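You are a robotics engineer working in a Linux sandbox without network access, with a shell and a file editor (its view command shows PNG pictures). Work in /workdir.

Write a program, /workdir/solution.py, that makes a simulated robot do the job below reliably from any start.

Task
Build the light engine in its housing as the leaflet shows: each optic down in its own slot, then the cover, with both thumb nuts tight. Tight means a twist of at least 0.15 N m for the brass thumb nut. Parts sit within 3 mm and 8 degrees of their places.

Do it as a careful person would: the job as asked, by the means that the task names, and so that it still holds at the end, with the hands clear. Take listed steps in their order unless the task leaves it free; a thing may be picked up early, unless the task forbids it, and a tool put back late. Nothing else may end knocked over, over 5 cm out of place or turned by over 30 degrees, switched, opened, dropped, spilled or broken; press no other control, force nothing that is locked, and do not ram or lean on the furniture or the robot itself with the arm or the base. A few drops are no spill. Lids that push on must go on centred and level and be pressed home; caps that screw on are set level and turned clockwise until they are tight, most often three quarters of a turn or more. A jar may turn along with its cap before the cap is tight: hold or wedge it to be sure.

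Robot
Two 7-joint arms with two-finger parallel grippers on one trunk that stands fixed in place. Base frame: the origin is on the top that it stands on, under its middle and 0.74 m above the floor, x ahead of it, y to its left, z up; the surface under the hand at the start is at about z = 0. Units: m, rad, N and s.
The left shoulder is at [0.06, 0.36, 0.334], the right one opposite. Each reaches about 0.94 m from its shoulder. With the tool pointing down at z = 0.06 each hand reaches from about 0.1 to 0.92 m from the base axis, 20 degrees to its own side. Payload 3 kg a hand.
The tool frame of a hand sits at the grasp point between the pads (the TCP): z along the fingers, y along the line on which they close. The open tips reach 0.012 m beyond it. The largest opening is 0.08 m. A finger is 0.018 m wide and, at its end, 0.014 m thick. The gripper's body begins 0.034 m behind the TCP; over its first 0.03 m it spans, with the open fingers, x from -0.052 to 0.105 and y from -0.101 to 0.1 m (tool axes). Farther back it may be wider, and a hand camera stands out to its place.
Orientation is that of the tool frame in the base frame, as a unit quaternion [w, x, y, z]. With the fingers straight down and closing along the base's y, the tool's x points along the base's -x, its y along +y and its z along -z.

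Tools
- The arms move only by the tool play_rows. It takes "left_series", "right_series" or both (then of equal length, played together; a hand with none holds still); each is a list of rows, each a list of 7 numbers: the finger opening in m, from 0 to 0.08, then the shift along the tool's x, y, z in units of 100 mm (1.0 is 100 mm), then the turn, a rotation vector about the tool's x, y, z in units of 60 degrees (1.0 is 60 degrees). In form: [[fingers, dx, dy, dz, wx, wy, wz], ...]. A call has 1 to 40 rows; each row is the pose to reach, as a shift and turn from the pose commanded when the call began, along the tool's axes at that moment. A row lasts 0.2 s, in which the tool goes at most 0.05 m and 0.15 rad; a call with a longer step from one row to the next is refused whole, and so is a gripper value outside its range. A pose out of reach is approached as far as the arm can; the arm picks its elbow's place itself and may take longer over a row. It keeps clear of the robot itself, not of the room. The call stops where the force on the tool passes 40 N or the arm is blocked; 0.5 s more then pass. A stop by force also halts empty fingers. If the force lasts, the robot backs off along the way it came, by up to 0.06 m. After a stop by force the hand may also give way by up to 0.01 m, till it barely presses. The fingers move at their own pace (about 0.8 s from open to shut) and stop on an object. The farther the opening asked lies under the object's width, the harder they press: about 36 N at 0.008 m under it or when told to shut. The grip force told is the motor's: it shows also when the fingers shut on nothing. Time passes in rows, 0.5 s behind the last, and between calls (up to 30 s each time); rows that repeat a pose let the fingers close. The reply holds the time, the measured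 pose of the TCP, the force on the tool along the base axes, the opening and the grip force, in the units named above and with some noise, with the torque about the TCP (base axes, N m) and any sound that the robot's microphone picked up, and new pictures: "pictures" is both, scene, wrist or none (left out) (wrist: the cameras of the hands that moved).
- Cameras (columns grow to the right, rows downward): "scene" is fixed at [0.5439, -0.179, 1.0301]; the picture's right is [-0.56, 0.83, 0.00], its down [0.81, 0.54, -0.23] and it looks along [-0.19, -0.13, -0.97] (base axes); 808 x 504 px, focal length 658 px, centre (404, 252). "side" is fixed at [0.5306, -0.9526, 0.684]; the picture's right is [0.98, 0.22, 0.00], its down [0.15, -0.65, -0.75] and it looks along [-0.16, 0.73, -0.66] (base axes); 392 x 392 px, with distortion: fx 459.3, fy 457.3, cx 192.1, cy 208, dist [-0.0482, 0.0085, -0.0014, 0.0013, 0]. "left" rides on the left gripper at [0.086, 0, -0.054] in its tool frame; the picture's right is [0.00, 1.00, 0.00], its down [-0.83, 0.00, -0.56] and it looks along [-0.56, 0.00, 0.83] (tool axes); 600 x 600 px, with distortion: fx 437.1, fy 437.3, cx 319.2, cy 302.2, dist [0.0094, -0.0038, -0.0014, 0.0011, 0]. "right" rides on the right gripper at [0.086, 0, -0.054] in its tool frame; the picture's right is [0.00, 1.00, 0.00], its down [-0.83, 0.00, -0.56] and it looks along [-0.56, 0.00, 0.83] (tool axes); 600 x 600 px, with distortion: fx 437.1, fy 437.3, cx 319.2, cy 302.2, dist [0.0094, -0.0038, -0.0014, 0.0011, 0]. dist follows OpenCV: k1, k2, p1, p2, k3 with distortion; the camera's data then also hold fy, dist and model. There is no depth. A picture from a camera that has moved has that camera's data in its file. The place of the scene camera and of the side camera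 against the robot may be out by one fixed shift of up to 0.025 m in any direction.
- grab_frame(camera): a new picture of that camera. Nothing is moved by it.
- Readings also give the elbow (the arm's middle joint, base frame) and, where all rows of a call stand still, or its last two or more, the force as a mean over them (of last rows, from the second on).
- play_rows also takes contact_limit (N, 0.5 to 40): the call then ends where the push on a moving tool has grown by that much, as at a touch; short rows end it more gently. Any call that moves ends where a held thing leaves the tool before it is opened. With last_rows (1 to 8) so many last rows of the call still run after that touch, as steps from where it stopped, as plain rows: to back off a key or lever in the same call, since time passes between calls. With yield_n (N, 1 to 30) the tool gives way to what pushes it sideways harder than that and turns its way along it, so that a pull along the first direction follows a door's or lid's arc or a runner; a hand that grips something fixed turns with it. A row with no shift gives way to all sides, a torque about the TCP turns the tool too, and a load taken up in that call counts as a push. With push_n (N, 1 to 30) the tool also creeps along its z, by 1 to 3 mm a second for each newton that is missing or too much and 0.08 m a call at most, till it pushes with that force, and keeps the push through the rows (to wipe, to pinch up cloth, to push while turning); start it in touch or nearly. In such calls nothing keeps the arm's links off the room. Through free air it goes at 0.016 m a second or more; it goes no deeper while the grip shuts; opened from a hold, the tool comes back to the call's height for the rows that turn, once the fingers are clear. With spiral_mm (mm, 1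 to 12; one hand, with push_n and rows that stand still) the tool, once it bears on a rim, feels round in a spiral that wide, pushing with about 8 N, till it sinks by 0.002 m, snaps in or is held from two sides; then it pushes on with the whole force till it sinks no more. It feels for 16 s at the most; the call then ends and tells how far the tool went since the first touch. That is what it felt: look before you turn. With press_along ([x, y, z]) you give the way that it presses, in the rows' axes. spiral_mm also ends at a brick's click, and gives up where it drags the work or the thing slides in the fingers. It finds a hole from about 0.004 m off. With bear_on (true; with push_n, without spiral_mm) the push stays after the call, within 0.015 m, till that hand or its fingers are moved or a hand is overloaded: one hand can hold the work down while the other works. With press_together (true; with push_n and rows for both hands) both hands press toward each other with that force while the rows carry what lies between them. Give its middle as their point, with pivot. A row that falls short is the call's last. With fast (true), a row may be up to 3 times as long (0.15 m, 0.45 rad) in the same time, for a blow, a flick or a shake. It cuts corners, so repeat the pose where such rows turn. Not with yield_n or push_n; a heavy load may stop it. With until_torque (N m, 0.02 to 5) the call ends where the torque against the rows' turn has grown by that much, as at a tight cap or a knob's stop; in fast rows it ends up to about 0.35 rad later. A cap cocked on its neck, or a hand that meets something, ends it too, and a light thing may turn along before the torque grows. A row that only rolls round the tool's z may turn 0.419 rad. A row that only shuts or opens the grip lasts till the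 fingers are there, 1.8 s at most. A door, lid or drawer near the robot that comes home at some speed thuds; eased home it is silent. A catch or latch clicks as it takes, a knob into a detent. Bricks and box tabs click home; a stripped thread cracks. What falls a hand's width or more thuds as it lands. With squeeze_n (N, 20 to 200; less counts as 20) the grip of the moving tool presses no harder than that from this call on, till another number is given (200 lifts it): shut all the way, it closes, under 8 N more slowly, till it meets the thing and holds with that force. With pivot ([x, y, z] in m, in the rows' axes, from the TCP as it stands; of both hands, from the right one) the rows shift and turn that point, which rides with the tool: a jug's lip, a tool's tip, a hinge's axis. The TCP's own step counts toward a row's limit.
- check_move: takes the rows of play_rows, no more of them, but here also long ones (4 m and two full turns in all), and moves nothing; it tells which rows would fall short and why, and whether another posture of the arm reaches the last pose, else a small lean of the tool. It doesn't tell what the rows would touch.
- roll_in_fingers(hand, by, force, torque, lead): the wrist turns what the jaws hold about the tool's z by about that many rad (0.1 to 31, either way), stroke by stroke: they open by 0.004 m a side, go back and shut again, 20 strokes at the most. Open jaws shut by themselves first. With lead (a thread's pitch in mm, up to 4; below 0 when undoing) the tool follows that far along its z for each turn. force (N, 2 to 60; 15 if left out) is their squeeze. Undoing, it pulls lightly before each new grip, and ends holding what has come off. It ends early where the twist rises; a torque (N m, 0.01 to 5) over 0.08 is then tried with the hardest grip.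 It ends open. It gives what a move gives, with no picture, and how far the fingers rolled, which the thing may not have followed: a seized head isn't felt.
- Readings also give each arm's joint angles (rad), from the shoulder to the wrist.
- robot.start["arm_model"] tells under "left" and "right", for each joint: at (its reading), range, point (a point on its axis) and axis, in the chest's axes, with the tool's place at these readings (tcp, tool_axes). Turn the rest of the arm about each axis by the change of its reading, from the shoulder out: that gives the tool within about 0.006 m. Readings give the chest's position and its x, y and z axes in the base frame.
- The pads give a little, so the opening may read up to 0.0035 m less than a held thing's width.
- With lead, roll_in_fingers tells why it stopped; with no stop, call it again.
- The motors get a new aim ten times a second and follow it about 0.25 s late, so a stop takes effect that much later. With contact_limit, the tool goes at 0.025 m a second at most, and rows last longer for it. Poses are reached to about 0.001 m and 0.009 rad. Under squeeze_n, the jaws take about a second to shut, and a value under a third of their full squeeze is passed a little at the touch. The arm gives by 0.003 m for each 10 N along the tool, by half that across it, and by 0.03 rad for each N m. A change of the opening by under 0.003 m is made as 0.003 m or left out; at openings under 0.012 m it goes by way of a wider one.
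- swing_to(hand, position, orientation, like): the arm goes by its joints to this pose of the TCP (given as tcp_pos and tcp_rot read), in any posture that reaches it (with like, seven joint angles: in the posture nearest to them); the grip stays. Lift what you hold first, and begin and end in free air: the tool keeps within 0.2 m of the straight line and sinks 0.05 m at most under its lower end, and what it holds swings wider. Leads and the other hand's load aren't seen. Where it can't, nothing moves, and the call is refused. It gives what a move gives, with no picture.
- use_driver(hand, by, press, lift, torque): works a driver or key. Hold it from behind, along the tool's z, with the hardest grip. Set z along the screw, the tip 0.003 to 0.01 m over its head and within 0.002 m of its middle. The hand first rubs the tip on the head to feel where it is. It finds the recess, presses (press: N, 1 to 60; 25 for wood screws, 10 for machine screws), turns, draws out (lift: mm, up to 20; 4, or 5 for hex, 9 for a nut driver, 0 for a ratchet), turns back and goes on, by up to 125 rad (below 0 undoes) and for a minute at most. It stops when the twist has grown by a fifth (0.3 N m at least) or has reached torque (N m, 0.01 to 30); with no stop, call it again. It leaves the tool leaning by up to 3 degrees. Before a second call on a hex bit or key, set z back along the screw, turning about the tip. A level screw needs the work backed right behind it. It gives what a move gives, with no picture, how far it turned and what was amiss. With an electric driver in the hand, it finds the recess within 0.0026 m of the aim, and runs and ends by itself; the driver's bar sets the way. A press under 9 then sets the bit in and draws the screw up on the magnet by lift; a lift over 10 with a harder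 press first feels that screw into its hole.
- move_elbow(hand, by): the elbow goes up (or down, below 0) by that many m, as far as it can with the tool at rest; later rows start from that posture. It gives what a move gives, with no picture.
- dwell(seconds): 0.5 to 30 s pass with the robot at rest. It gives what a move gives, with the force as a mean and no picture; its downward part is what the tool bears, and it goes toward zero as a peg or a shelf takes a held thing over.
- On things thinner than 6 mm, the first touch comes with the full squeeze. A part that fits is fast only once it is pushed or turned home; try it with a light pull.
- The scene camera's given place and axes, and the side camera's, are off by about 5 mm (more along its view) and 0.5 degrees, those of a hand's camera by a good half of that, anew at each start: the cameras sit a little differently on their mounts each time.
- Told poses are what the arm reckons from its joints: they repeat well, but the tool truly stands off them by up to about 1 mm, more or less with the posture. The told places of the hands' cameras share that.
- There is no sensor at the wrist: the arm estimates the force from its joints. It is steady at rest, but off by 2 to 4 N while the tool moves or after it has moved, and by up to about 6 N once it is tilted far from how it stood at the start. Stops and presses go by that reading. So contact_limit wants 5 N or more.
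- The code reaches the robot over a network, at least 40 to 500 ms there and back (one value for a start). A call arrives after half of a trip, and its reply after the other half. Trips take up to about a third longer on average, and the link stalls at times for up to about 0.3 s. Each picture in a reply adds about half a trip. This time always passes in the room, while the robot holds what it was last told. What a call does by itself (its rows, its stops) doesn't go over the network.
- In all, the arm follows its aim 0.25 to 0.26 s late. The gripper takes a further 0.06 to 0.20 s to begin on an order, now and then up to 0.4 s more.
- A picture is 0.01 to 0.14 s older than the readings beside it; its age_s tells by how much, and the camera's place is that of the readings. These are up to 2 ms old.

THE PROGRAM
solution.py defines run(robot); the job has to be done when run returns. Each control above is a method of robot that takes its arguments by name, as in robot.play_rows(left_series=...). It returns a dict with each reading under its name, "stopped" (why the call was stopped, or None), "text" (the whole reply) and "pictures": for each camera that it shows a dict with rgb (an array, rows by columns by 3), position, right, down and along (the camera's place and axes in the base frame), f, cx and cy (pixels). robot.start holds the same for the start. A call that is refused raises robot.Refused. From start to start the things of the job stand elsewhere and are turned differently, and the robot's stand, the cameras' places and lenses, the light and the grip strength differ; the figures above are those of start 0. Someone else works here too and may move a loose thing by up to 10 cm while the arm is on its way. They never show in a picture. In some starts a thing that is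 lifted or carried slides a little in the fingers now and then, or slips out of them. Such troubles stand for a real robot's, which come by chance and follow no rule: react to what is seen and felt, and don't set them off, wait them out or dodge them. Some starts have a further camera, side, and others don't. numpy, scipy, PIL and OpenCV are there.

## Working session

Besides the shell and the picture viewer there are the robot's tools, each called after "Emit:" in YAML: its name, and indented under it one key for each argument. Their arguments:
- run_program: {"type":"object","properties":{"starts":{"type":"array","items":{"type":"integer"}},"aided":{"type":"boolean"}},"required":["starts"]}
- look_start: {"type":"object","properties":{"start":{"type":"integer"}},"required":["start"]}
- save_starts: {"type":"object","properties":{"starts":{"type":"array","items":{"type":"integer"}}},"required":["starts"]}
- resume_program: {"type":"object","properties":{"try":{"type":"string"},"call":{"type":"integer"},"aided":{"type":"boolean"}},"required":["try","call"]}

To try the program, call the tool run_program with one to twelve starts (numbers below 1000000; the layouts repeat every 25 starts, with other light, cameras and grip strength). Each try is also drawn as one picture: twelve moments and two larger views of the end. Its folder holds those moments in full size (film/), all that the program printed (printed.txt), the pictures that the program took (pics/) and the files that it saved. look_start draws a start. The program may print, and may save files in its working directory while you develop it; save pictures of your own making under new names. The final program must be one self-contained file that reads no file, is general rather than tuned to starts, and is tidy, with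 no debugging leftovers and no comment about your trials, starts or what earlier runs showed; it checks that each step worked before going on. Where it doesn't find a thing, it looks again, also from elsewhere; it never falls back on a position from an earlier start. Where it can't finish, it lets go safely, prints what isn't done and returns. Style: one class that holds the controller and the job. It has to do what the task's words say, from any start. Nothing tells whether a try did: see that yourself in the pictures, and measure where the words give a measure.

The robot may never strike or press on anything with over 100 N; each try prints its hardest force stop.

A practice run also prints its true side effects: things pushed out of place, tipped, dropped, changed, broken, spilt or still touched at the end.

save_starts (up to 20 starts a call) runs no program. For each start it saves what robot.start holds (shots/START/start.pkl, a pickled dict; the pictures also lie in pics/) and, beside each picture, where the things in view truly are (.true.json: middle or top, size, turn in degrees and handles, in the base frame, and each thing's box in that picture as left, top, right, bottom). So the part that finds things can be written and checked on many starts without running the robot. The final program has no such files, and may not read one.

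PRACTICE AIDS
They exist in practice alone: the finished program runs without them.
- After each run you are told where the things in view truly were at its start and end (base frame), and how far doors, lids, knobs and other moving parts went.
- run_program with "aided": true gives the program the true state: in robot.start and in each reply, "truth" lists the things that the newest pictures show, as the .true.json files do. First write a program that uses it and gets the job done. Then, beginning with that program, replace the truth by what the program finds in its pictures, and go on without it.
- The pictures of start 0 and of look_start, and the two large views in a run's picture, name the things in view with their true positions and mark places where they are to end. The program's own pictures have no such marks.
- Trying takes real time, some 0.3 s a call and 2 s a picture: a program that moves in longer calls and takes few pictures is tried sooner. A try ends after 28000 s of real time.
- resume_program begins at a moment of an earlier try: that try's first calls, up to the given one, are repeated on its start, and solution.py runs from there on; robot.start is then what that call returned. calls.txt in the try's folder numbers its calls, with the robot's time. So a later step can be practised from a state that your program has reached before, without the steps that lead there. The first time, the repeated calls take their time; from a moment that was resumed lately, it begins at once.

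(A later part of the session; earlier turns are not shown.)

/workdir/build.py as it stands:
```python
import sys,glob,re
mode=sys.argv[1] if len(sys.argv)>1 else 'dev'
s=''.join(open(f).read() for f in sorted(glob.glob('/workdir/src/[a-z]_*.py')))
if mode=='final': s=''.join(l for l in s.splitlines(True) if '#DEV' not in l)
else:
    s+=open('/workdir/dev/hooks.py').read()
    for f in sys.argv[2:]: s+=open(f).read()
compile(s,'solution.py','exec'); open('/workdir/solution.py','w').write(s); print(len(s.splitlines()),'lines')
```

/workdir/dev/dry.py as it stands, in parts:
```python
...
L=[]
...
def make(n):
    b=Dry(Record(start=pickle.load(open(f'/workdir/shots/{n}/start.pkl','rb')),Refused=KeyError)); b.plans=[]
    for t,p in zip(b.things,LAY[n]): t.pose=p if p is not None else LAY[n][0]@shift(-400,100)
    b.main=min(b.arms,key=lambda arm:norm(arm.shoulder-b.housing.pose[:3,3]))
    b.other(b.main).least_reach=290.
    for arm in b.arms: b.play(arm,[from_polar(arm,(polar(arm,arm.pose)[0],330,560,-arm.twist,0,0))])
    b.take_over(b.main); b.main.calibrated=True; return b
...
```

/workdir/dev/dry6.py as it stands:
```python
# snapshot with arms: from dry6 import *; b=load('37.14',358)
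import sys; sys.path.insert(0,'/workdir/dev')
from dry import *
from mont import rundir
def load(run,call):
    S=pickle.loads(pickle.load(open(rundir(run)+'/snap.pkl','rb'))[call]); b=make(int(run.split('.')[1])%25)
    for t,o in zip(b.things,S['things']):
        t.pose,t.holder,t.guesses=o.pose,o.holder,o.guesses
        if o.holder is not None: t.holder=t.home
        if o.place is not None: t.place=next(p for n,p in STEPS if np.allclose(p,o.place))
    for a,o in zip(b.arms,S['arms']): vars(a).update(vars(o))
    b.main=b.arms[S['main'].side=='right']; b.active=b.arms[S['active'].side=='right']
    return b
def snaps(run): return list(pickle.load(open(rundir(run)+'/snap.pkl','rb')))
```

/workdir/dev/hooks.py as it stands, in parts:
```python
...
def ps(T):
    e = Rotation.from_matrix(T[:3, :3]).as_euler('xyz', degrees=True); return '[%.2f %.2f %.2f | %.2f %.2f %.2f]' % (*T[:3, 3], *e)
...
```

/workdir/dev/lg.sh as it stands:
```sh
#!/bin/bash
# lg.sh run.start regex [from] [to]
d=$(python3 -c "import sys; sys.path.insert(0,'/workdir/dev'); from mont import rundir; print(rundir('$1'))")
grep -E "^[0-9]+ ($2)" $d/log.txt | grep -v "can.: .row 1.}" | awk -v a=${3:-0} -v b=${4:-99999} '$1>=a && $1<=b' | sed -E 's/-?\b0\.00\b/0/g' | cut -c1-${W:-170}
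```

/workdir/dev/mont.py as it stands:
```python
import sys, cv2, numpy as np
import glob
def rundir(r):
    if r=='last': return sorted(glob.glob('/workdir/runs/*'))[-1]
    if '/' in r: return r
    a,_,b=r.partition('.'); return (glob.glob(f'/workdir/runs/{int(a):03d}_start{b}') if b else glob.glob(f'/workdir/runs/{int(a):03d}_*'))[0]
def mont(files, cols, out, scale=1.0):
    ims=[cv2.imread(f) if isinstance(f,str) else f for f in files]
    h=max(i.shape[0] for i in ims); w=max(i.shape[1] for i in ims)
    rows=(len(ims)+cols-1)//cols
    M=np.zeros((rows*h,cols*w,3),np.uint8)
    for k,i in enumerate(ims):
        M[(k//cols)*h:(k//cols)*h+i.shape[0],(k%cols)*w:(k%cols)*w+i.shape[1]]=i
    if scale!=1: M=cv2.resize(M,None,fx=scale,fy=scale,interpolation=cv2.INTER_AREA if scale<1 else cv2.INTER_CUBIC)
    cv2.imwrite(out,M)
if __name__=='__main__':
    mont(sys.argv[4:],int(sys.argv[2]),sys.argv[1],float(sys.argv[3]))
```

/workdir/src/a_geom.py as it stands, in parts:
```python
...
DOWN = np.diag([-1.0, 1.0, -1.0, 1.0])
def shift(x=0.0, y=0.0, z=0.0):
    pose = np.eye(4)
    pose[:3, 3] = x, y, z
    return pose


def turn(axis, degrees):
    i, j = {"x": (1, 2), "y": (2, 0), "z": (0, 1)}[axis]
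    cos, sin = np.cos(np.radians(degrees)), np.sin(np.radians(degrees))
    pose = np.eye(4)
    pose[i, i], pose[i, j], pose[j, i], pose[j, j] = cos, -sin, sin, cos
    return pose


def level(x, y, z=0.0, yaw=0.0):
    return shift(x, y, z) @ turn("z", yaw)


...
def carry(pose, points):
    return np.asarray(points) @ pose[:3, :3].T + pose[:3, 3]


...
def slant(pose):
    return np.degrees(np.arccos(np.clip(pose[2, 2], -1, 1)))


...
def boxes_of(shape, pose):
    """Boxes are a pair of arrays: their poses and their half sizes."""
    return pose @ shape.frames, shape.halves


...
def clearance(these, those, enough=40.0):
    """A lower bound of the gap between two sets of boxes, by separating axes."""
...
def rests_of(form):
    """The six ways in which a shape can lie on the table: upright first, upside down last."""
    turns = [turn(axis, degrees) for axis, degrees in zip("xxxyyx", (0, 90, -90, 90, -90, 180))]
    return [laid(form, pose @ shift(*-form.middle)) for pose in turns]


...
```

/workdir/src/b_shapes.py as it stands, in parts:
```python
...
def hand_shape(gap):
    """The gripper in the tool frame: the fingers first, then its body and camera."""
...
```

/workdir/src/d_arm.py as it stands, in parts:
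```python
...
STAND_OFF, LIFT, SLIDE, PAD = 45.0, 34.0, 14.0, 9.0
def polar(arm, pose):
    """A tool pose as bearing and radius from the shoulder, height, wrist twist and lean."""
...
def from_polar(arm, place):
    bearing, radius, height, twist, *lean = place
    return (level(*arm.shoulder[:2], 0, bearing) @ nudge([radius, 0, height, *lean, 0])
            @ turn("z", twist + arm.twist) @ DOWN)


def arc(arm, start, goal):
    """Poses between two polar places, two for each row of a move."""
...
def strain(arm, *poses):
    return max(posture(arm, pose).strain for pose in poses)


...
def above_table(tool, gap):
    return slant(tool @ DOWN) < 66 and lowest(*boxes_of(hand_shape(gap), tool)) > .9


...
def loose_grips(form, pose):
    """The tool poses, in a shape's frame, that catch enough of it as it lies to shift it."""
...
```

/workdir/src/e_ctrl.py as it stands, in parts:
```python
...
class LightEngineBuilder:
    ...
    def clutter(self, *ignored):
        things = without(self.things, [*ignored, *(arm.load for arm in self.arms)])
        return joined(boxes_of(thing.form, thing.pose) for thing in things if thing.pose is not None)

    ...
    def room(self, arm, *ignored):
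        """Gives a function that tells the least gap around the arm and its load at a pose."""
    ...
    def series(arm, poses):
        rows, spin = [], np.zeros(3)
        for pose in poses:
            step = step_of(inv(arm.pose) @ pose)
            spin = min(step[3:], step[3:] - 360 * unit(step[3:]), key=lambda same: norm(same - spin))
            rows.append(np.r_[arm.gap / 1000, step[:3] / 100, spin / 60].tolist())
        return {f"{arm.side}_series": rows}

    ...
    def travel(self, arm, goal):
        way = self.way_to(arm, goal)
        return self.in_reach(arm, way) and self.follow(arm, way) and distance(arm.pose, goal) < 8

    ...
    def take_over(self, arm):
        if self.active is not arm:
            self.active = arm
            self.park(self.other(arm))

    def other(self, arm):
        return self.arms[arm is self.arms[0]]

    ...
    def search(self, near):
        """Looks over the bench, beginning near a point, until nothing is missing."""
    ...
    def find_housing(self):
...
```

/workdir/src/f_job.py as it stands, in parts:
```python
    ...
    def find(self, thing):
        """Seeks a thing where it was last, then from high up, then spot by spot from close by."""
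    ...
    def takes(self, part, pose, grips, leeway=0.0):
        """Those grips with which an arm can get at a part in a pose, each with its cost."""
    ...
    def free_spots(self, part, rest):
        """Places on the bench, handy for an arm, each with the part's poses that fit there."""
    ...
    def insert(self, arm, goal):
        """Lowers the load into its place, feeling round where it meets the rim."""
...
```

```bash
cd /workdir && W=200 dev/lg.sh 39.32 ".*" 858 912 | grep -v "rack\|housing" | head -40; cat dev/rec.py | head -30
```

```text
859 STOP touch
859 lowered 5.33 [-0.78 -0.29 -5.33 | 0.23 0.21 -0.10] [-4.50 5.50 2.70] [0.935, 0.185, -0.044, 2.876]
861 STOP stopped in row 8 (right hand): the held thing left the tool; the commanded pose is now the measured one
863 SETBACK the ultraviolet filter slipped out of the fingers
872 candidate ultraviolet filter 3 0.86 36.48 [294.81 -116.00 54.04 | -140.02 -0.04 45.13]
881 examined ultraviolet filter 6 0.89 82.65 [294.85 -116.00 54.02 | -139.83 -0.13 45.19]
881 found ultraviolet filter slant 40 [-183.31 68.37 39.07]   
881 takes ultraviolet filter 0 387
883 short (row 19: the arm would meet the robot's body; short by 0.012 m and 0.052 rad; no clear posture reaches the last pose fro
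887 short (row 18: the arm would meet the other arm; short by 0.026 m and 0.209 rad; no clear posture reaches the last pose from h
889 option right ultraviolet filter 63.94 [0 2.08 44.72 | 180.00 -25.17 -90.00] 36.00 [46, 339, 61, 45, 15, 0] [113, 243, 45, -98, 20, 15]
892 locate ultraviolet filter 1.00 35 [276.77 -97.75 24.98 | 40.17 -0.13 45.17] [0.14 0.90 -0.76 | 0 -0.01 -0.01]
896 gripped 35.20 [-1.20 0.90 1.30] [0.26 -0.48 -0.79 | 0.21 -0.44 -0.10]
901 lowered 0.66 [-0.21 0.80 -0.82 | -0.06 0.21 0.29] [-0.70 0.80 4.40] [0.979, 0.126, 0.855, 2.955]
904 short (row 1: the arm would meet the robot's body; short by 0.003 m and 0.017 rad; another posture of the arm reaches the last
905 short (row 9: the arm would meet the robot's body; short by 0.008 m and 0.122 rad; another posture of the arm reaches the last
906 short (row 3: the arm would meet the robot's body; short by 0.011 m and 0.052 rad; another posture of the arm reaches the last
907 short (row 3: the arm would meet the robot's body; short by 0.006 m and 0.105 rad; another posture of the arm reaches the last
911 short (row 18: the arm would meet the robot's body; short by 0.003 m and 0.017 rad; no clear posture reaches the last pose fro
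912 short (row 23: the arm would meet the robot's body; short by 0.014 m and 0.07 rad; no clear posture reaches the last pose from
import sys; sys.path.insert(0,'/workdir/dev')
from off import *
from mont import rundir
_idx={}
def image_of(d,v):
    if d not in _idx: _idx[d]=[(f,np.array(json.load(open(f))['position'])*1e3) for f in sorted(glob.glob(d+'/pics/*.json'),key=lambda f:int(f.split('/')[-1].split('_')[0]))]
    c=[f for f,p in _idx[d] if norm(p-v.told[:3,3])<.01 and '/000_' not in f]
    if len(c)>1 and hasattr(v,'sum'): c=[f for f in c if int(cv2.imread(f[:-5]+'.png').sum())==v.sum] or c
    return cv2.imread(c[0][:-5]+'.png')[...,::-1].astype(np.float32)
def load(r):
    d=rundir(r); R=pickle.load(open(d+'/rec.pkl','rb'))
    for e in R: e.dir=d
    return R
def views(e):
    vs=[Record(**vars(v),image=image_of(e.dir,v)) for v in e.views]
    for v in vs: v.mask=np.zeros(v.image.shape[:2],np.float32)
    return vs
def form(e): return KINDS[e.name].shape if e.name in KINDS else {'housing':HOUSING,'leaflet':LEAFLET}.get(e.name,e.form)
def crop(e,pose=None,size=400,f=None):
    v=views(e)[-1]; f=f or form(e); pose=e.out if pose is None else pose
    px=project(v,carry(pose,f.points)).clip(0,v.image.shape[1::-1]); c=(px.min(0)+px.max(0))/2; h=max(np.ptp(px,axis=0).max()*.65,30); z=size/2/h
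    M=np.array([[z,0,size/2-z*c[0]],[0,z,size/2-z*c[1]]]); im=cv2.warpAffine((255*(v.image[...,::-1]/255)**.8).clip(0,255).astype(np.uint8),M,(size,size),flags=cv2.INTER_CUBIC)
    for p in outline_samples(v,f,pose,joined([e.covered,v.robot])).pixels: cv2.circle(im,tuple(np.round((M[:,:2]@p+M[:,2])*4).astype(int).tolist()),3,(0,255,0),-1,8,2)
    im=im[::-1,::-1].copy(); cv2.putText(im,f"{e.dir.split('/')[-1]}:{e.call} {e.name} {getattr(e,'support',0):.2f}",(3,14),0,.5,(0,255,255),1); return im
if __name__=='__main__':
    # rec.py run cols size call[:name] ...
    R=load(sys.argv[1]); ims=[]
    for a in sys.argv[4:]:
        c,_,n=a.partition(':'); es=[e for e in R if e.op=='fit' and e.call==int(c) and (n in e.name if n else e.name not in('housing','rack'))]
        ims.append(crop(es[-1],size=int(sys.argv[3])))
```

```bash
cd /workdir && W=160 dev/lg.sh 39.39 ".*" 733 756 | head -30; for s in 25 29; do W=220 dev/lg.sh 39.$s "STOP s|SETBACK|extra" | head -12; done
```

```text
733 STEP nut
733 takes nut 0 30
734 short (row 14: the arm would meet the robot's body; short by 0.015 m and 0.0 rad; no clear posture reaches the last pose from 
735 short (row 16: the arm would meet the robot's body; short by 0.02 m and 0.0 rad; no clear posture reaches the last pose from h
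741 short (row 23: the arm would meet the robot's body; short by 0.008 m and 0.0 rad; another posture of the arm reaches the last 
742 short (row 21: the arm would meet the robot's body; short by 0.015 m and 0.0 rad; another posture of the arm reaches the last 
743 short (row 23: the arm would meet the robot's body; short by 0.012 m and 0.052 rad; another posture of the arm reaches the las
744 short (row 21: the arm would meet the robot's body; short by 0.006 m and 0.0 rad; another posture of the arm reaches the last 
745 short (row 22: the arm would meet the robot's body; short by 0.03 m and 0.0 rad; no clear posture reaches the last pose from h
746 short (row 21: the arm would meet the robot's body; short by 0.004 m and 0.017 rad; no clear posture reaches the last pose fro
746 takes nut 0 43
747 short (row 22: the arm would meet the robot's body; short by 0.008 m and 0.0 rad; no clear posture reaches the last pose from 
748 short (row 22: the arm would meet the robot's body; short by 0.015 m and 0.0 rad; no clear posture reaches the last pose from 
749 short (row 23: the arm would meet the robot's body; short by 0.006 m and 0.0 rad; no clear posture reaches the last pose from 
750 short (row 22: the arm would meet the robot's body; short by 0.006 m and 0.0 rad; no clear posture reaches the last pose from 
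751 short (row 24: the arm would meet the robot's body; short by 0.011 m and 0.0 rad; no clear posture reaches the last pose from 
752 short (row 19: the arm would meet the robot's body; short by 0.009 m and 0.017 rad; no clear posture reaches the last pose fro
752 takes nut 2.50 64
753 short (row 22: the arm would meet the robot's body; short by 0.02 m and 0.0 rad; no clear posture reaches the last pose from h
754 short (row 23: the arm would meet the robot's body; short by 0.015 m and 0.0 rad; no clear posture reaches the last pose from 
755 short (row 21: the arm would meet the robot's body; short by 0.004 m and 0.0 rad; another posture of the arm reaches the last 
755 SETBACK no hand can get at the nut
756 short (row 23: the arm would meet the robot's body; short by 0.035 m and 0.14 rad; no clear posture reaches the last pose from
588 STOP stopped in row 19 (left hand): the force on the tool passed its limit at 40 N (the readings are from after the stop); the commanded pose is now the measured one
475 STOP stopped in row 5 (left hand): the force on the tool passed its limit at 40 N (the readings are from after the stop); the commanded pose is now the measured one
626 SETBACK the nut is not where it was
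639 extra {'left hand out of reach, approached as far as the arm can': "row 4 (row 4: the arm would meet the robot's body; short by 0.032 m and 0.0 rad)"}
640 extra {'left hand out of reach, approached as far as the arm can': "row 1 (row 1: the arm would meet the robot's body; short by 0.035 m and 0.0 rad)"}
755 SETBACK the fingers did not close on the nut
```

View /workdir/runs/039_start39/film.png

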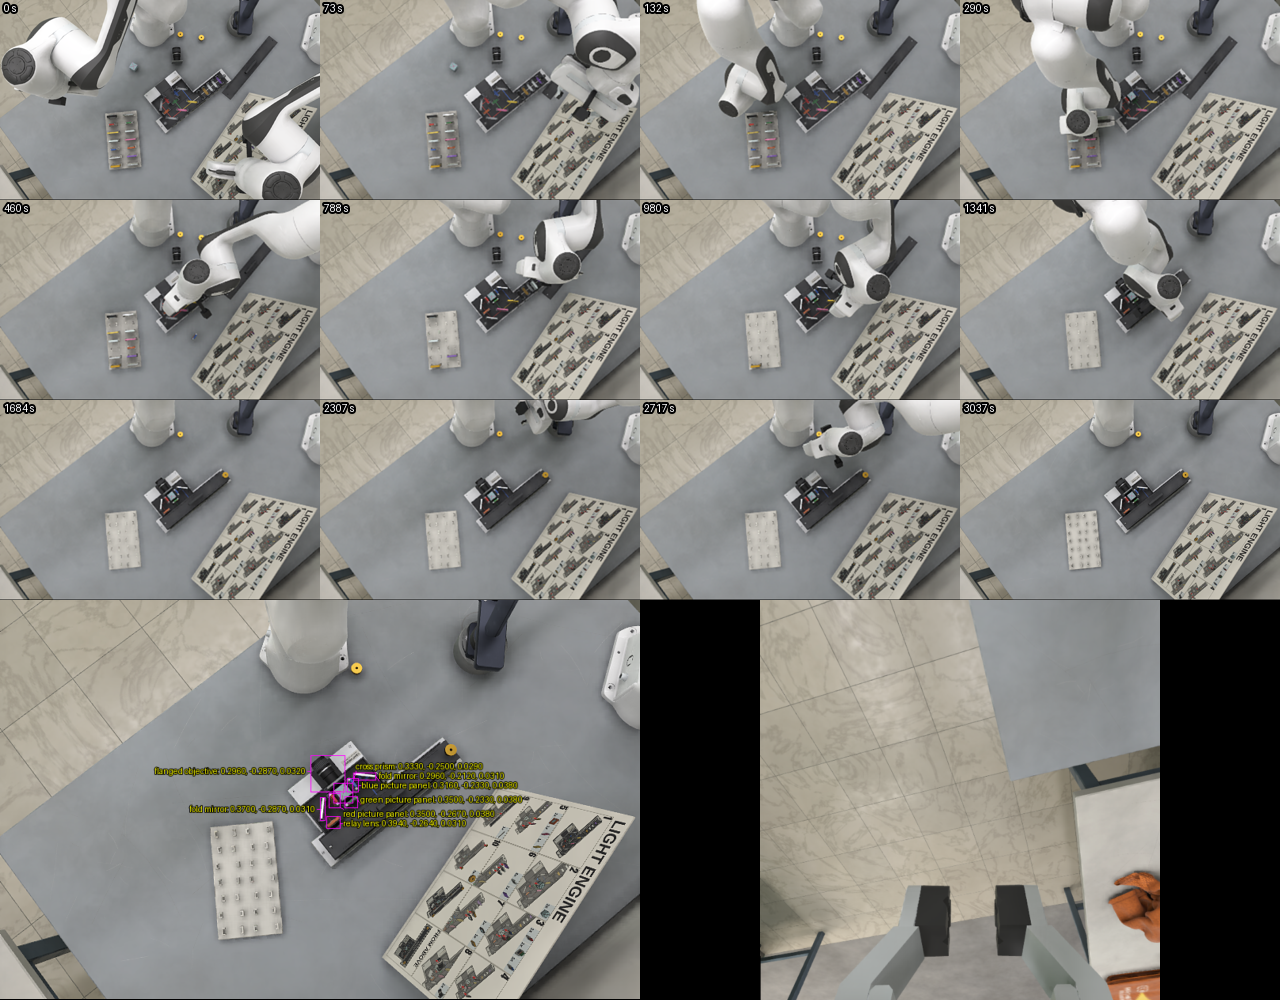

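```bash
cd /workdir && cat > /tmp/a.py <<'EOF'
import sys; sys.path.insert(0,'/workdir/dev')
from dry6 import *
b=load('39.39',733)
part=next(p for p in b.parts if p.name=='nut' and p.place is None)
print(ps(part.pose))
for a in b.arms: print(a.side,polar(a,a.pose),a.joints,a.shoulder)
tk=sorted(b.takes(part,part.pose,loose_grips(part.form,part.pose)),key=lambda t:t.cost)
for t in tk: print(t.arm.side,'%.0f'%t.cost,'dir %.0f tilt %.0f'%(np.degrees(np.arctan2(-t.tool[1,2],-t.tool[0,2])),slant(t.tool@DOWN)),'cam up' if t.tool[2,0]>0 else 'cam down',(t.tool-part.pose)[:3,3],'strain %.2f gap %.1f'%(strain(t.arm,t.tool),t.gap_at(t.tool,28)), t.grip.width)
EOF
python3 /tmp/a.py
cat > dev/x12.py <<'EOF'
def DEV_MAIN(b):
    b.find_housing(); L=b.arms[0]; b.take_over(L)
    b.travel(L,from_polar(L,(-65,540,400,0,0,0)))
    gap_at=b.room(L,*b.arms)
    for d,tilt,flip in product(range(-15,136,15),(15,28,43,50,60),(0,180)):
        tool=level(69,-241,20,d)@turn("y",tilt)@DOWN@turn("z",flip)
        ready=tool@shift(z=-STAND_OFF); p=polar(L,ready); top=p.copy(); top[0]=-70; top[2]=200
        way=arc(L,polar(L,L.pose),top)[5::6]+arc(L,top,p)[1::2]+[tool]
        try: t=b.robot.check_move(**b.series(L,way))["text"]
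        except b.robot.Refused as e: t="(refused"
        print(d,tilt,"up" if tool[2,0]>0 else "dn",len(way),"tw %.0f str %.1f gap %.1f"%(polar(L,tool)[3],strain(L,tool),gap_at(tool,28)),above_table(tool,28), t[t.find("("):][:150] if "short" in t else "OK",file=_LOG)
EOF
python3 build.py dev dev/x12.py
```

```text
[69 -240 0 | 0 0 -17]
left [-67.3 446.3 117.4 -37.6  -0.4  -0.1] [0.749, 0.136, 0.405, 2.58, -0.115, 0.44, -1.361] [ 60.  359.8 334.1]
right [-60.  458.8 560.5 -45.   -0.2  -0.1] [-1.141, -0.279, 0.077, 1.784, 0.017, 1.634, -0.019] [  60.  -360.2  334.1]
left 37 dir 73 tilt 28 cam down [ 1.5  4.8 20. ] strain 0.00 gap 2.0 22.0
left 41 dir 103 tilt 43 cam up [-1.1  4.9 19.5] strain 0.14 gap 5.8 22.0
left 41 dir 103 tilt 50 cam up [-1.1  4.9 19.2] strain 0.00 gap 5.6 22.0
left 42 dir 73 tilt 28 cam down [ 1.5  4.8 22.5] strain 0.00 gap 2.3 22.0
left 44 dir 88 tilt 28 cam down [ 0.2  5.  22.5] strain 0.10 gap 2.3 22.0
left 45 dir 88 tilt 28 cam down [-0.  -0.  25.2] strain 0.04 gap 2.4 22.0
left 46 dir 103 tilt 43 cam up [-2.3  9.7 18. ] strain 0.11 gap 10.7 22.0
left 47 dir 103 tilt 43 cam up [-1.1  4.9 22.5] strain 0.15 gap 5.8 22.0
left 48 dir 103 tilt 50 cam up [-1.1  4.9 22.8] strain 0.00 gap 5.6 22.0
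right 50 dir 88 tilt 50 cam up [ 0.2  5.  19.2] strain 0.00 gap 6.4 22.0
left 50 dir 103 tilt 50 cam up [-2.3  9.7 17. ] strain 0.00 gap 4.2 22.0
right 50 dir 103 tilt 50 cam up [-1.1  4.9 19.2] strain 0.00 gap 5.6 22.0
left 51 dir 73 tilt 50 cam up [ 2.9  9.6 17. ] strain 0.00 gap 4.2 22.0
left 55 dir 73 tilt 50 cam up [ 1.5  4.8 22.8] strain 0.00 gap 2.6 22.0
right 55 dir 88 tilt 50 cam up [ 0.2  5.  22.8] strain 0.00 gap 7.9 22.0
right 56 dir 88 tilt 50 cam up [-0.  -0.  19.8] strain 0.00 gap 2.9 22.0
right 57 dir 103 tilt 50 cam up [-1.1  4.9 22.8] strain 0.00 gap 5.6 22.0
right 59 dir 88 tilt 50 cam up [ 0.3 10.  17. ] strain 0.00 gap 4.2 22.0
right 59 dir 73 tilt 50 cam up [ 2.9  9.6 17. ] strain 0.00 gap 4.2 22.0
right 59 dir 103 tilt 50 cam up [-2.3  9.7 17. ] strain 0.00 gap 4.2 22.0
left 61 dir 73 tilt 43 cam up [ 2.9  9.6 18. ] strain 0.67 gap 6.0 22.0
right 62 dir 73 tilt 50 cam up [ 1.5  4.8 22.8] strain 0.00 gap 2.6 22.0
right 62 dir 88 tilt 50 cam up [-0.  -0.  22.8] strain 0.00 gap 4.1 22.0
left 64 dir 73 tilt 50 cam up [ 1.5  4.8 19.2] strain 0.00 gap 1.0 22.0
left 65 dir 103 tilt 43 cam up [-0.  -0.  20.2] strain 0.16 gap 0.9 22.0
right 71 dir 88 tilt 43 cam up [ 0.3 10.  18. ] strain 0.23 gap 13.1 22.0
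left 71 dir 73 tilt 43 cam up [ 1.5  4.8 19.5] strain 0.71 gap 1.2 22.0
right 72 dir 73 tilt 50 cam up [ 1.5  4.8 19.2] strain 0.00 gap 1.0 22.0
left 72 dir 103 tilt 43 cam up [-0.  -0.  23.8] strain 0.17 gap 0.9 22.0
left 77 dir 73 tilt 43 cam up [ 1.5  4.8 22.5] strain 0.72 gap 1.2 22.0
1991 lines
```

Emit:
run_program:
  starts: [39]
  aided: true

```text
start 39: the program ran to its end; ended at 76 s after 129 calls; force stops 0; side effects: none; picture: runs/040_start39/film.png
truly, at the start (base frame, m): ultraviolet filter middle [0.582, -0.378, 0.027], turned -78.0 degrees; lens array middle [0.488, -0.397, 0.027], turned -78.0 degrees; lens array middle [0.533, -0.455, 0.027], turned -78.0 degrees; polarising converter middle [0.627, -0.436, 0.027], turned -78.0 degrees; condenser middle [0.439, -0.475, 0.027], turned -78.0 degrees; yellow colour splitter middle [0.501, -0.462, 0.027], turned -78.0 degrees; pink colour splitter middle [0.519, -0.391, 0.027], turned -78.0 degrees; fold mirror middle [0.425, -0.411, 0.027], turned -78.0 degrees; fold mirror middle [0.595, -0.442, 0.027], turned -78.0 degrees; fold mirror middle [0.613, -0.371, 0.027], turned -78.0 degrees; relay lens middle [0.55, -0.384, 0.027], turned -78.0 degrees; blue picture panel middle [0.564, -0.449, 0.034], turned -78.0 degrees; green picture panel middle [0.456, -0.404, 0.034], turned -78.0 degrees; red picture panel middle [0.47, -0.468, 0.034], turned -78.0 degrees; cross prism middle [0.229, -0.416, 0.017], turned 65.0 degrees; flanged objective middle [0.161, -0.246, 0.02], turned -81.0 degrees
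truly, at the end (base frame, m): ultraviolet filter middle [0.582, -0.378, 0.027], turned -78.0 degrees; lens array middle [0.488, -0.397, 0.027], turned -78.0 degrees; lens array middle [0.533, -0.455, 0.027], turned -78.0 degrees; polarising converter middle [0.627, -0.436, 0.027], turned -78.0 degrees; condenser middle [0.439, -0.475, 0.027], turned -78.0 degrees; yellow colour splitter middle [0.501, -0.462, 0.027], turned -78.0 degrees; pink colour splitter middle [0.519, -0.391, 0.027], turned -78.0 degrees; fold mirror middle [0.425, -0.411, 0.027], turned -78.0 degrees; fold mirror middle [0.595, -0.442, 0.027], turned -78.0 degrees; fold mirror middle [0.613, -0.371, 0.027], turned -78.0 degrees; relay lens middle [0.55, -0.384, 0.027], turned -78.0 degrees; blue picture panel middle [0.564, -0.449, 0.034], turned -78.0 degrees; green picture panel middle [0.456, -0.404, 0.034], turned -78.0 degrees; red picture panel middle [0.47, -0.468, 0.034], turned -78.0 degrees; cross prism middle [0.229, -0.416, 0.017], turned 65.0 degrees; flanged objective middle [0.161, -0.246, 0.02], turned -81.0 degrees
```

```bash
cd /workdir && grep " tw " runs/040_start39/log.txt | grep " True " | sed -E "s/the arm would meet the robot's body/body/; s/another posture of the arm reaches.*/ANOTHER/; s/no clear posture.*/none/; s/short by //; s/ \(1 is at the shoulder\)//; s/ True//; s/ m and / /; s/ rad//; s/the arm would meet the other arm/other/" | awk '$2>=28' | cut -c1-100
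```

```text
-15 28 up 13 tw 119 str 0.0 gap -61.5 (row 10: body; 0.019 0.017; none
-15 28 dn 11 tw -61 str 0.0 gap -61.5 (row 8: body; 0.018 0.017; none
-15 43 up 13 tw 119 str 0.0 gap -59.7 (row 10: other; 0.028 0.035; none
-15 50 up 14 tw 119 str 0.0 gap -49.2 (row 11: body; 0.011 0.017; none
0 28 up 13 tw 134 str 0.0 gap -52.2 (row 11: body; 0.038 0.052; none
0 28 dn 10 tw -46 str 0.0 gap -52.2 (row 8: body; 0.037 0.052; none
0 43 up 14 tw 134 str 0.0 gap -42.0 (row 12: other; 0.037 0.052; none
0 50 up 14 tw 134 str 0.0 gap -37.2 (row 12: body; 0.028 0.035; none
15 28 up 14 tw 149 str 0.0 gap -30.6 (row 12: body; 0.018 0.017; none
15 28 dn 10 tw -31 str 0.0 gap -30.6 (row 8: body; 0.018 0.017; none
15 43 up 15 tw 149 str 0.0 gap -24.9 (row 13: body; 0.009 0.017; none
15 50 up 15 tw 149 str 0.0 gap -24.4 (row 13: body; 0.006 0.0; none
30 28 up 15 tw 164 str 0.2 gap -13.3 (row 14: body; 0.036 0.052; none
30 28 dn 9 tw -16 str 0.0 gap -13.3 (row 8: body; 0.036 0.052; none
30 43 up 15 tw 164 str 0.0 gap -12.9 (row 14: body; 0.023 0.035; none
30 50 up 16 tw 164 str 0.0 gap -12.7 (row 15: body; 0.019 0.017; none
45 28 up 15 tw 179 str 0.6 gap -11.6 (row 14: body; 0.012 0.017; none
45 28 dn 8 tw -1 str 0.0 gap -11.6 (row 7: body; 0.012 0.017; none
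45 43 up 16 tw 179 str 0.0 gap -10.9 (row 16: body; 0.042 0.0; none
45 50 up 16 tw 179 str 0.0 gap -10.6 (row 16: body; 0.038 0.0; none
60 28 up 15 tw -166 str 1.2 gap -20.1 (row 14: body; 0.006 0.0; none
60 28 dn 8 tw 14 str 0.0 gap -7.8 (row 8: body; 0.035 0.0; none
60 43 up 16 tw -166 str 0.2 gap -7.7 (row 16: body; 0.038 0.0; none
60 50 up 16 tw -166 str 0.0 gap -7.2 (row 16: body; 0.018 0.0; none
75 28 up 15 tw -151 str 1.7 gap -22.9 (row 14: body; 0.009 0.017; none
75 28 dn 9 tw 29 str 0.0 gap -2.3 (row 9: body; 0.028 0.0; none
75 43 up 15 tw -151 str 0.9 gap -3.4 (row 13: body; 0.013 0.017; none
75 50 up 17 tw -151 str 0.0 gap -2.8 (row 13: joint 1, 2 at its end; 0.034 0.052; none
90 28 up 14 tw -136 str 0.4 gap -20.8 (row 13: body; 0.006 0.0; none
90 28 dn 10 tw 44 str 0.1 gap -2.6 (row 10: body; 0.023 0.0; none
90 43 up 15 tw -136 str 1.6 gap 3.4 (row 15: body; 0.032 0.0; none
90 50 up 16 tw -136 str 1.9 gap 3.2 (row 9: joint 6 at its end; 0.023 0.07; none
105 28 up 13 tw -121 str 0.0 gap -22.9 (row 12: body; 0.006 0.017; none
105 28 dn 10 tw 59 str 0.0 gap -7.4 (row 10: body; 0.03 0.0; none
105 43 up 15 tw -121 str 0.0 gap -0.4 (row 15: body; 0.037 0.0; none
105 50 up 15 tw -121 str 0.0 gap -0.6 (row 14: body; 0.031 0.035; none
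120 28 up 13 tw -106 str 0.0 gap -31.5 (row 10: body; 0.028 0.035; none
120 28 dn 11 tw 74 str 0.0 gap -31.5 (row 8: body; 0.028 0.035; none
120 43 up 14 tw -106 str 0.0 gap -22.5 (row 12: body; 0.036 0.052; none
120 50 up 16 tw -106 str 0.0 gap -18.4 (row 13: body; 0.005 0.0; none
135 28 up 12 tw -91 str 0.0 gap -42.8 (row 9: body; 0.038 0.052; none
135 28 dn 12 tw 89 str 0.0 gap -42.8 (row 9: body; 0.038 0.052; none
135 43 up 14 tw -91 str 0.0 gap -44.7 (row 10: body; 0.037 0.052; none
135 50 up 15 tw -91 str 0.0 gap -41.3 (row 10: body; 0.028 0.035; none
```

```bash
cd /workdir && cat > dev/x12.py <<'EOF'
def DEV_MAIN(b):
    import re
    b.find_housing(); L=b.arms[0]; b.take_over(L)
    b.travel(L,from_polar(L,(-65,540,400,0,0,0)))
    gap_at=b.room(L,*b.arms)
    for gap,d,(tilt,flip) in product((28,80),range(45,121,15),((0,0),(15,0),(28,0),(35,0),(43,180),(50,180))):
        L.gap=gap
        def T(o):
            t=level(69,-240,20,d)@shift(x=o)@turn("y",tilt)@DOWN
            return t if (t[:2,0]@(np.cos(np.radians(d)),np.sin(np.radians(d)))>0)==(flip==0) else t@turn("z",180)
        ready=T(30)@shift(z=-STAND_OFF); p=polar(L,ready); top=p.copy(); top[0]=-70; top[2]=200
        way=arc(L,polar(L,L.pose),top)[5::6]+arc(L,top,p)[1::2]; offs=np.arange(30,-1,-1.5)
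        try: t=b.robot.check_move(**b.series(L,way+[T(o) for o in offs]))["text"]
        except b.robot.Refused as e: t="(refused"
        m=re.search(r"\(row (\d+): ([^;]*)",t); k=int(m[1])-1-len(way) if m else len(offs)
        o=offs[k-1] if k>0 else None
        print(gap,d,tilt,"up" if flip else "dn","tw %.0f"%polar(L,T(0))[3],"last ok",o,"" if o is None else "gap %.1f"%gap_at(T(o),gap),above_table(T(0),28),m[2][-12:] if m else "",file=_LOG)
EOF
python3 build.py dev dev/x12.py
```

```text
1997 lines
```

Emit:
resume_program:
  try: "040_start39"
  call: 1

```text
start 39: the program ran to its end; ended at 64 s after 91 calls; force stops 0; side effects: none; picture: runs/041_start39/film.png
truly, at the start (base frame, m): ultraviolet filter middle [0.582, -0.378, 0.027], turned -78.0 degrees; lens array middle [0.488, -0.397, 0.027], turned -78.0 degrees; lens array middle [0.533, -0.455, 0.027], turned -78.0 degrees; polarising converter middle [0.627, -0.436, 0.027], turned -78.0 degrees; condenser middle [0.439, -0.475, 0.027], turned -78.0 degrees; yellow colour splitter middle [0.501, -0.462, 0.027], turned -78.0 degrees; pink colour splitter middle [0.519, -0.391, 0.027], turned -78.0 degrees; fold mirror middle [0.425, -0.411, 0.027], turned -78.0 degrees; fold mirror middle [0.595, -0.442, 0.027], turned -78.0 degrees; fold mirror middle [0.613, -0.371, 0.027], turned -78.0 degrees; relay lens middle [0.55, -0.384, 0.027], turned -78.0 degrees; blue picture panel middle [0.564, -0.449, 0.034], turned -78.0 degrees; green picture panel middle [0.456, -0.404, 0.034], turned -78.0 degrees; red picture panel middle [0.47, -0.468, 0.034], turned -78.0 degrees; cross prism middle [0.229, -0.416, 0.017], turned 65.0 degrees; flanged objective middle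 [0.161, -0.246, 0.02], turned -81.0 degrees
truly, at the end (base frame, m): ultraviolet filter middle [0.582, -0.378, 0.027], turned -78.0 degrees; lens array middle [0.488, -0.397, 0.027], turned -78.0 degrees; lens array middle [0.533, -0.455, 0.027], turned -78.0 degrees; polarising converter middle [0.627, -0.436, 0.027], turned -78.0 degrees; condenser middle [0.439, -0.475, 0.027], turned -78.0 degrees; yellow colour splitter middle [0.501, -0.462, 0.027], turned -78.0 degrees; pink colour splitter middle [0.519, -0.391, 0.027], turned -78.0 degrees; fold mirror middle [0.425, -0.411, 0.027], turned -78.0 degrees; fold mirror middle [0.595, -0.442, 0.027], turned -78.0 degrees; fold mirror middle [0.613, -0.371, 0.027], turned -78.0 degrees; relay lens middle [0.55, -0.384, 0.027], turned -78.0 degrees; blue picture panel middle [0.564, -0.449, 0.034], turned -78.0 degrees; green picture panel middle [0.456, -0.404, 0.034], turned -78.0 degrees; red picture panel middle [0.47, -0.468, 0.034], turned -78.0 degrees; cross prism middle [0.229, -0.416, 0.017], turned 65.0 degrees; flanged objective middle [0.161, -0.246, 0.02], turned -81.0 degrees
```

```bash
cd /workdir && grep " tw " runs/041_start39/log.txt | sed "s/robot's body/B/; s/ True//; s/last ok //" > /tmp/o.txt; paste <(grep "^28" /tmp/o.txt) <(grep "^80" /tmp/o.txt | cut -d' ' -f7-)
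```

```text
28 45 0 dn tw -1 None  he other arm	None  he other arm
28 45 15 dn tw -1 27.0 gap 8.8 B	27.0 gap 8.8 B
28 45 28 dn tw -1 13.5 gap -1.0 B	13.5 gap -0.8 B
28 45 35 dn tw -1 12.0 gap -2.5 False B	12.0 gap -2.3 False B
28 45 43 up tw 179 21.0 gap 3.5 B	21.0 gap 3.7 B
28 45 50 up tw 179 7.5 gap -5.2 B	7.5 gap -5.0 B
28 60 0 dn tw 14 None  he other arm	None  he other arm
28 60 15 dn tw 14 24.0 gap 8.0 B	24.0 gap 8.0 B
28 60 28 dn tw 14 10.5 gap 2.3 B	10.5 gap 4.1 B
28 60 35 dn tw 14 3.0 gap -4.8 False B	3.0 gap -1.1 False B
28 60 43 up tw -166 None  he shoulder)	None  he shoulder)
28 60 50 up tw -166 None  he shoulder)	None  he shoulder)
28 75 0 dn tw 29 None  he other arm	None  he other arm
28 75 15 dn tw 29 21.0 gap 5.3 B	21.0 gap 5.3 B
28 75 28 dn tw 29 7.5 gap 5.0 B	7.5 gap 5.0 B
28 75 35 dn tw 29 0.0 gap -1.9 False 	0.0 gap -1.1 False 
28 75 43 up tw -151 None  he shoulder)	None  he shoulder)
28 75 50 up tw -151 None  he shoulder)	None  he shoulder)
28 90 0 dn tw 44 None  he other arm	None  he other arm
28 90 15 dn tw 44 18.0 gap 0.8 B	18.0 gap 0.8 B
28 90 28 dn tw 44 4.5 gap 0.5 B	4.5 gap 0.5 B
28 90 35 dn tw 44 None  False B	None  False B
28 90 43 up tw -136 None  he shoulder)	None  he shoulder)
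28 90 50 up tw -136 None  he shoulder)	None  he shoulder)
28 105 0 dn tw 59 None  he other arm	None  he other arm
28 105 15 dn tw 59 21.0 gap -0.4 B	21.0 gap -0.4 B
28 105 28 dn tw 59 7.5 gap -0.6 B	7.5 gap -0.6 B
28 105 35 dn tw 59 0.0 gap -1.7 False 	0.0 gap -5.7 False 
28 105 43 up tw -121 None  B	None  B
28 105 50 up tw -121 None  B	None  B
28 120 0 dn tw 74 None  he other arm	None  he other arm
28 120 15 dn tw 74 None  B	None  B
28 120 28 dn tw 74 19.5 gap -13.6 B	19.5 gap -13.6 B
28 120 35 dn tw 74 15.0 gap -13.3 False B	15.0 gap -13.3 False B
28 120 43 up tw -106 None  B	None  B
28 120 50 up tw -106 None  B	None  B
```

```bash
cd /workdir && cat > /tmp/a.py <<'EOF'
import sys; sys.path.insert(0,'/workdir/dev')
from dry6 import *
b=load('39.32',863)
part=next(p for p in b.parts if p.name=='ultraviolet filter')
T=shift(276.77,-97.75,24.98); T[:3,:3]=Rotation.from_euler('xyz',[40.17,-.13,45.17],degrees=True).as_matrix(); part.pose=T
G=shift(0,2.08,44.72); G[:3,:3]=Rotation.from_euler('xyz',[180,-25.17,-90],degrees=True).as_matrix()
for gap in (42,35):
    print(gap,[(o.name,round(clearance(boxes_of(hand_shape(gap),T@G),boxes_of(o.form,o.pose),15),1)) for o in b.things if o is not part and o.pose is not None and clearance(boxes_of(hand_shape(gap),T@G),boxes_of(o.form,o.pose),15)<6])
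def show(b,part):
    for poses in b.free_spots(part,rests_of(part.form)[0]):
        p=poses[0][:3,3]; print('  ',carry(inv(b.housing.pose),p)[:2],'main %.0f other %.0f mast %.0f'%(norm((p-b.main.shoulder)[:2]),norm((p-b.other(b.main).shoulder)[:2]),norm(p[:2])),'free %.0f'%clearance((shift(*p[:2],30)[None],np.full((1,3),5)),b.clutter(part),150))
show(b,part)
b=make(1); print(); show(b,b.parts[-1])
EOF
python3 /tmp/a.py
```

```text
42 [('lens array', np.float64(2.5))]
35 [('lens array', np.float64(-1.0))]
   [-60. 240.] main 521 other 613 mast 500 free 66
   [-180.  240.] main 511 other 493 mast 409 free 66
   [ 30. 240.] main 547 other 703 mast 575 free 69
   [120. 240.] main 585 other 793 mast 653 free 71
   [-390. -180.] main 242 other 507 mast 143 free 88
   [-420.  180.] main 517 other 260 mast 241 free 88
   [-210.  150.] main 423 other 472 mast 326 free 44
   [150.  90.] main 479 other 837 mast 629 free 34
   [-240.  -60.] main 223 other 527 mast 222 free 49

   [150. 180.] main 463 other 403 mast 302 free 81
   [240. 180.] main 493 other 314 mast 257 free 91
   [-330.   30.] main 472 other 903 mast 670 free 67
   [-390.  -60.] main 474 other 985 mast 724 free 112
   [-300.  150.] main 537 other 854 mast 668 free 79
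   [ 60. 150.] main 419 other 497 mast 345 free 44
   [-420. -150.] main 471 other 1043 mast 760 free 128
   [-150.  180.] main 486 other 701 mast 540 free 44
   [-30. 150.] main 424 other 586 mast 420 free 44
```

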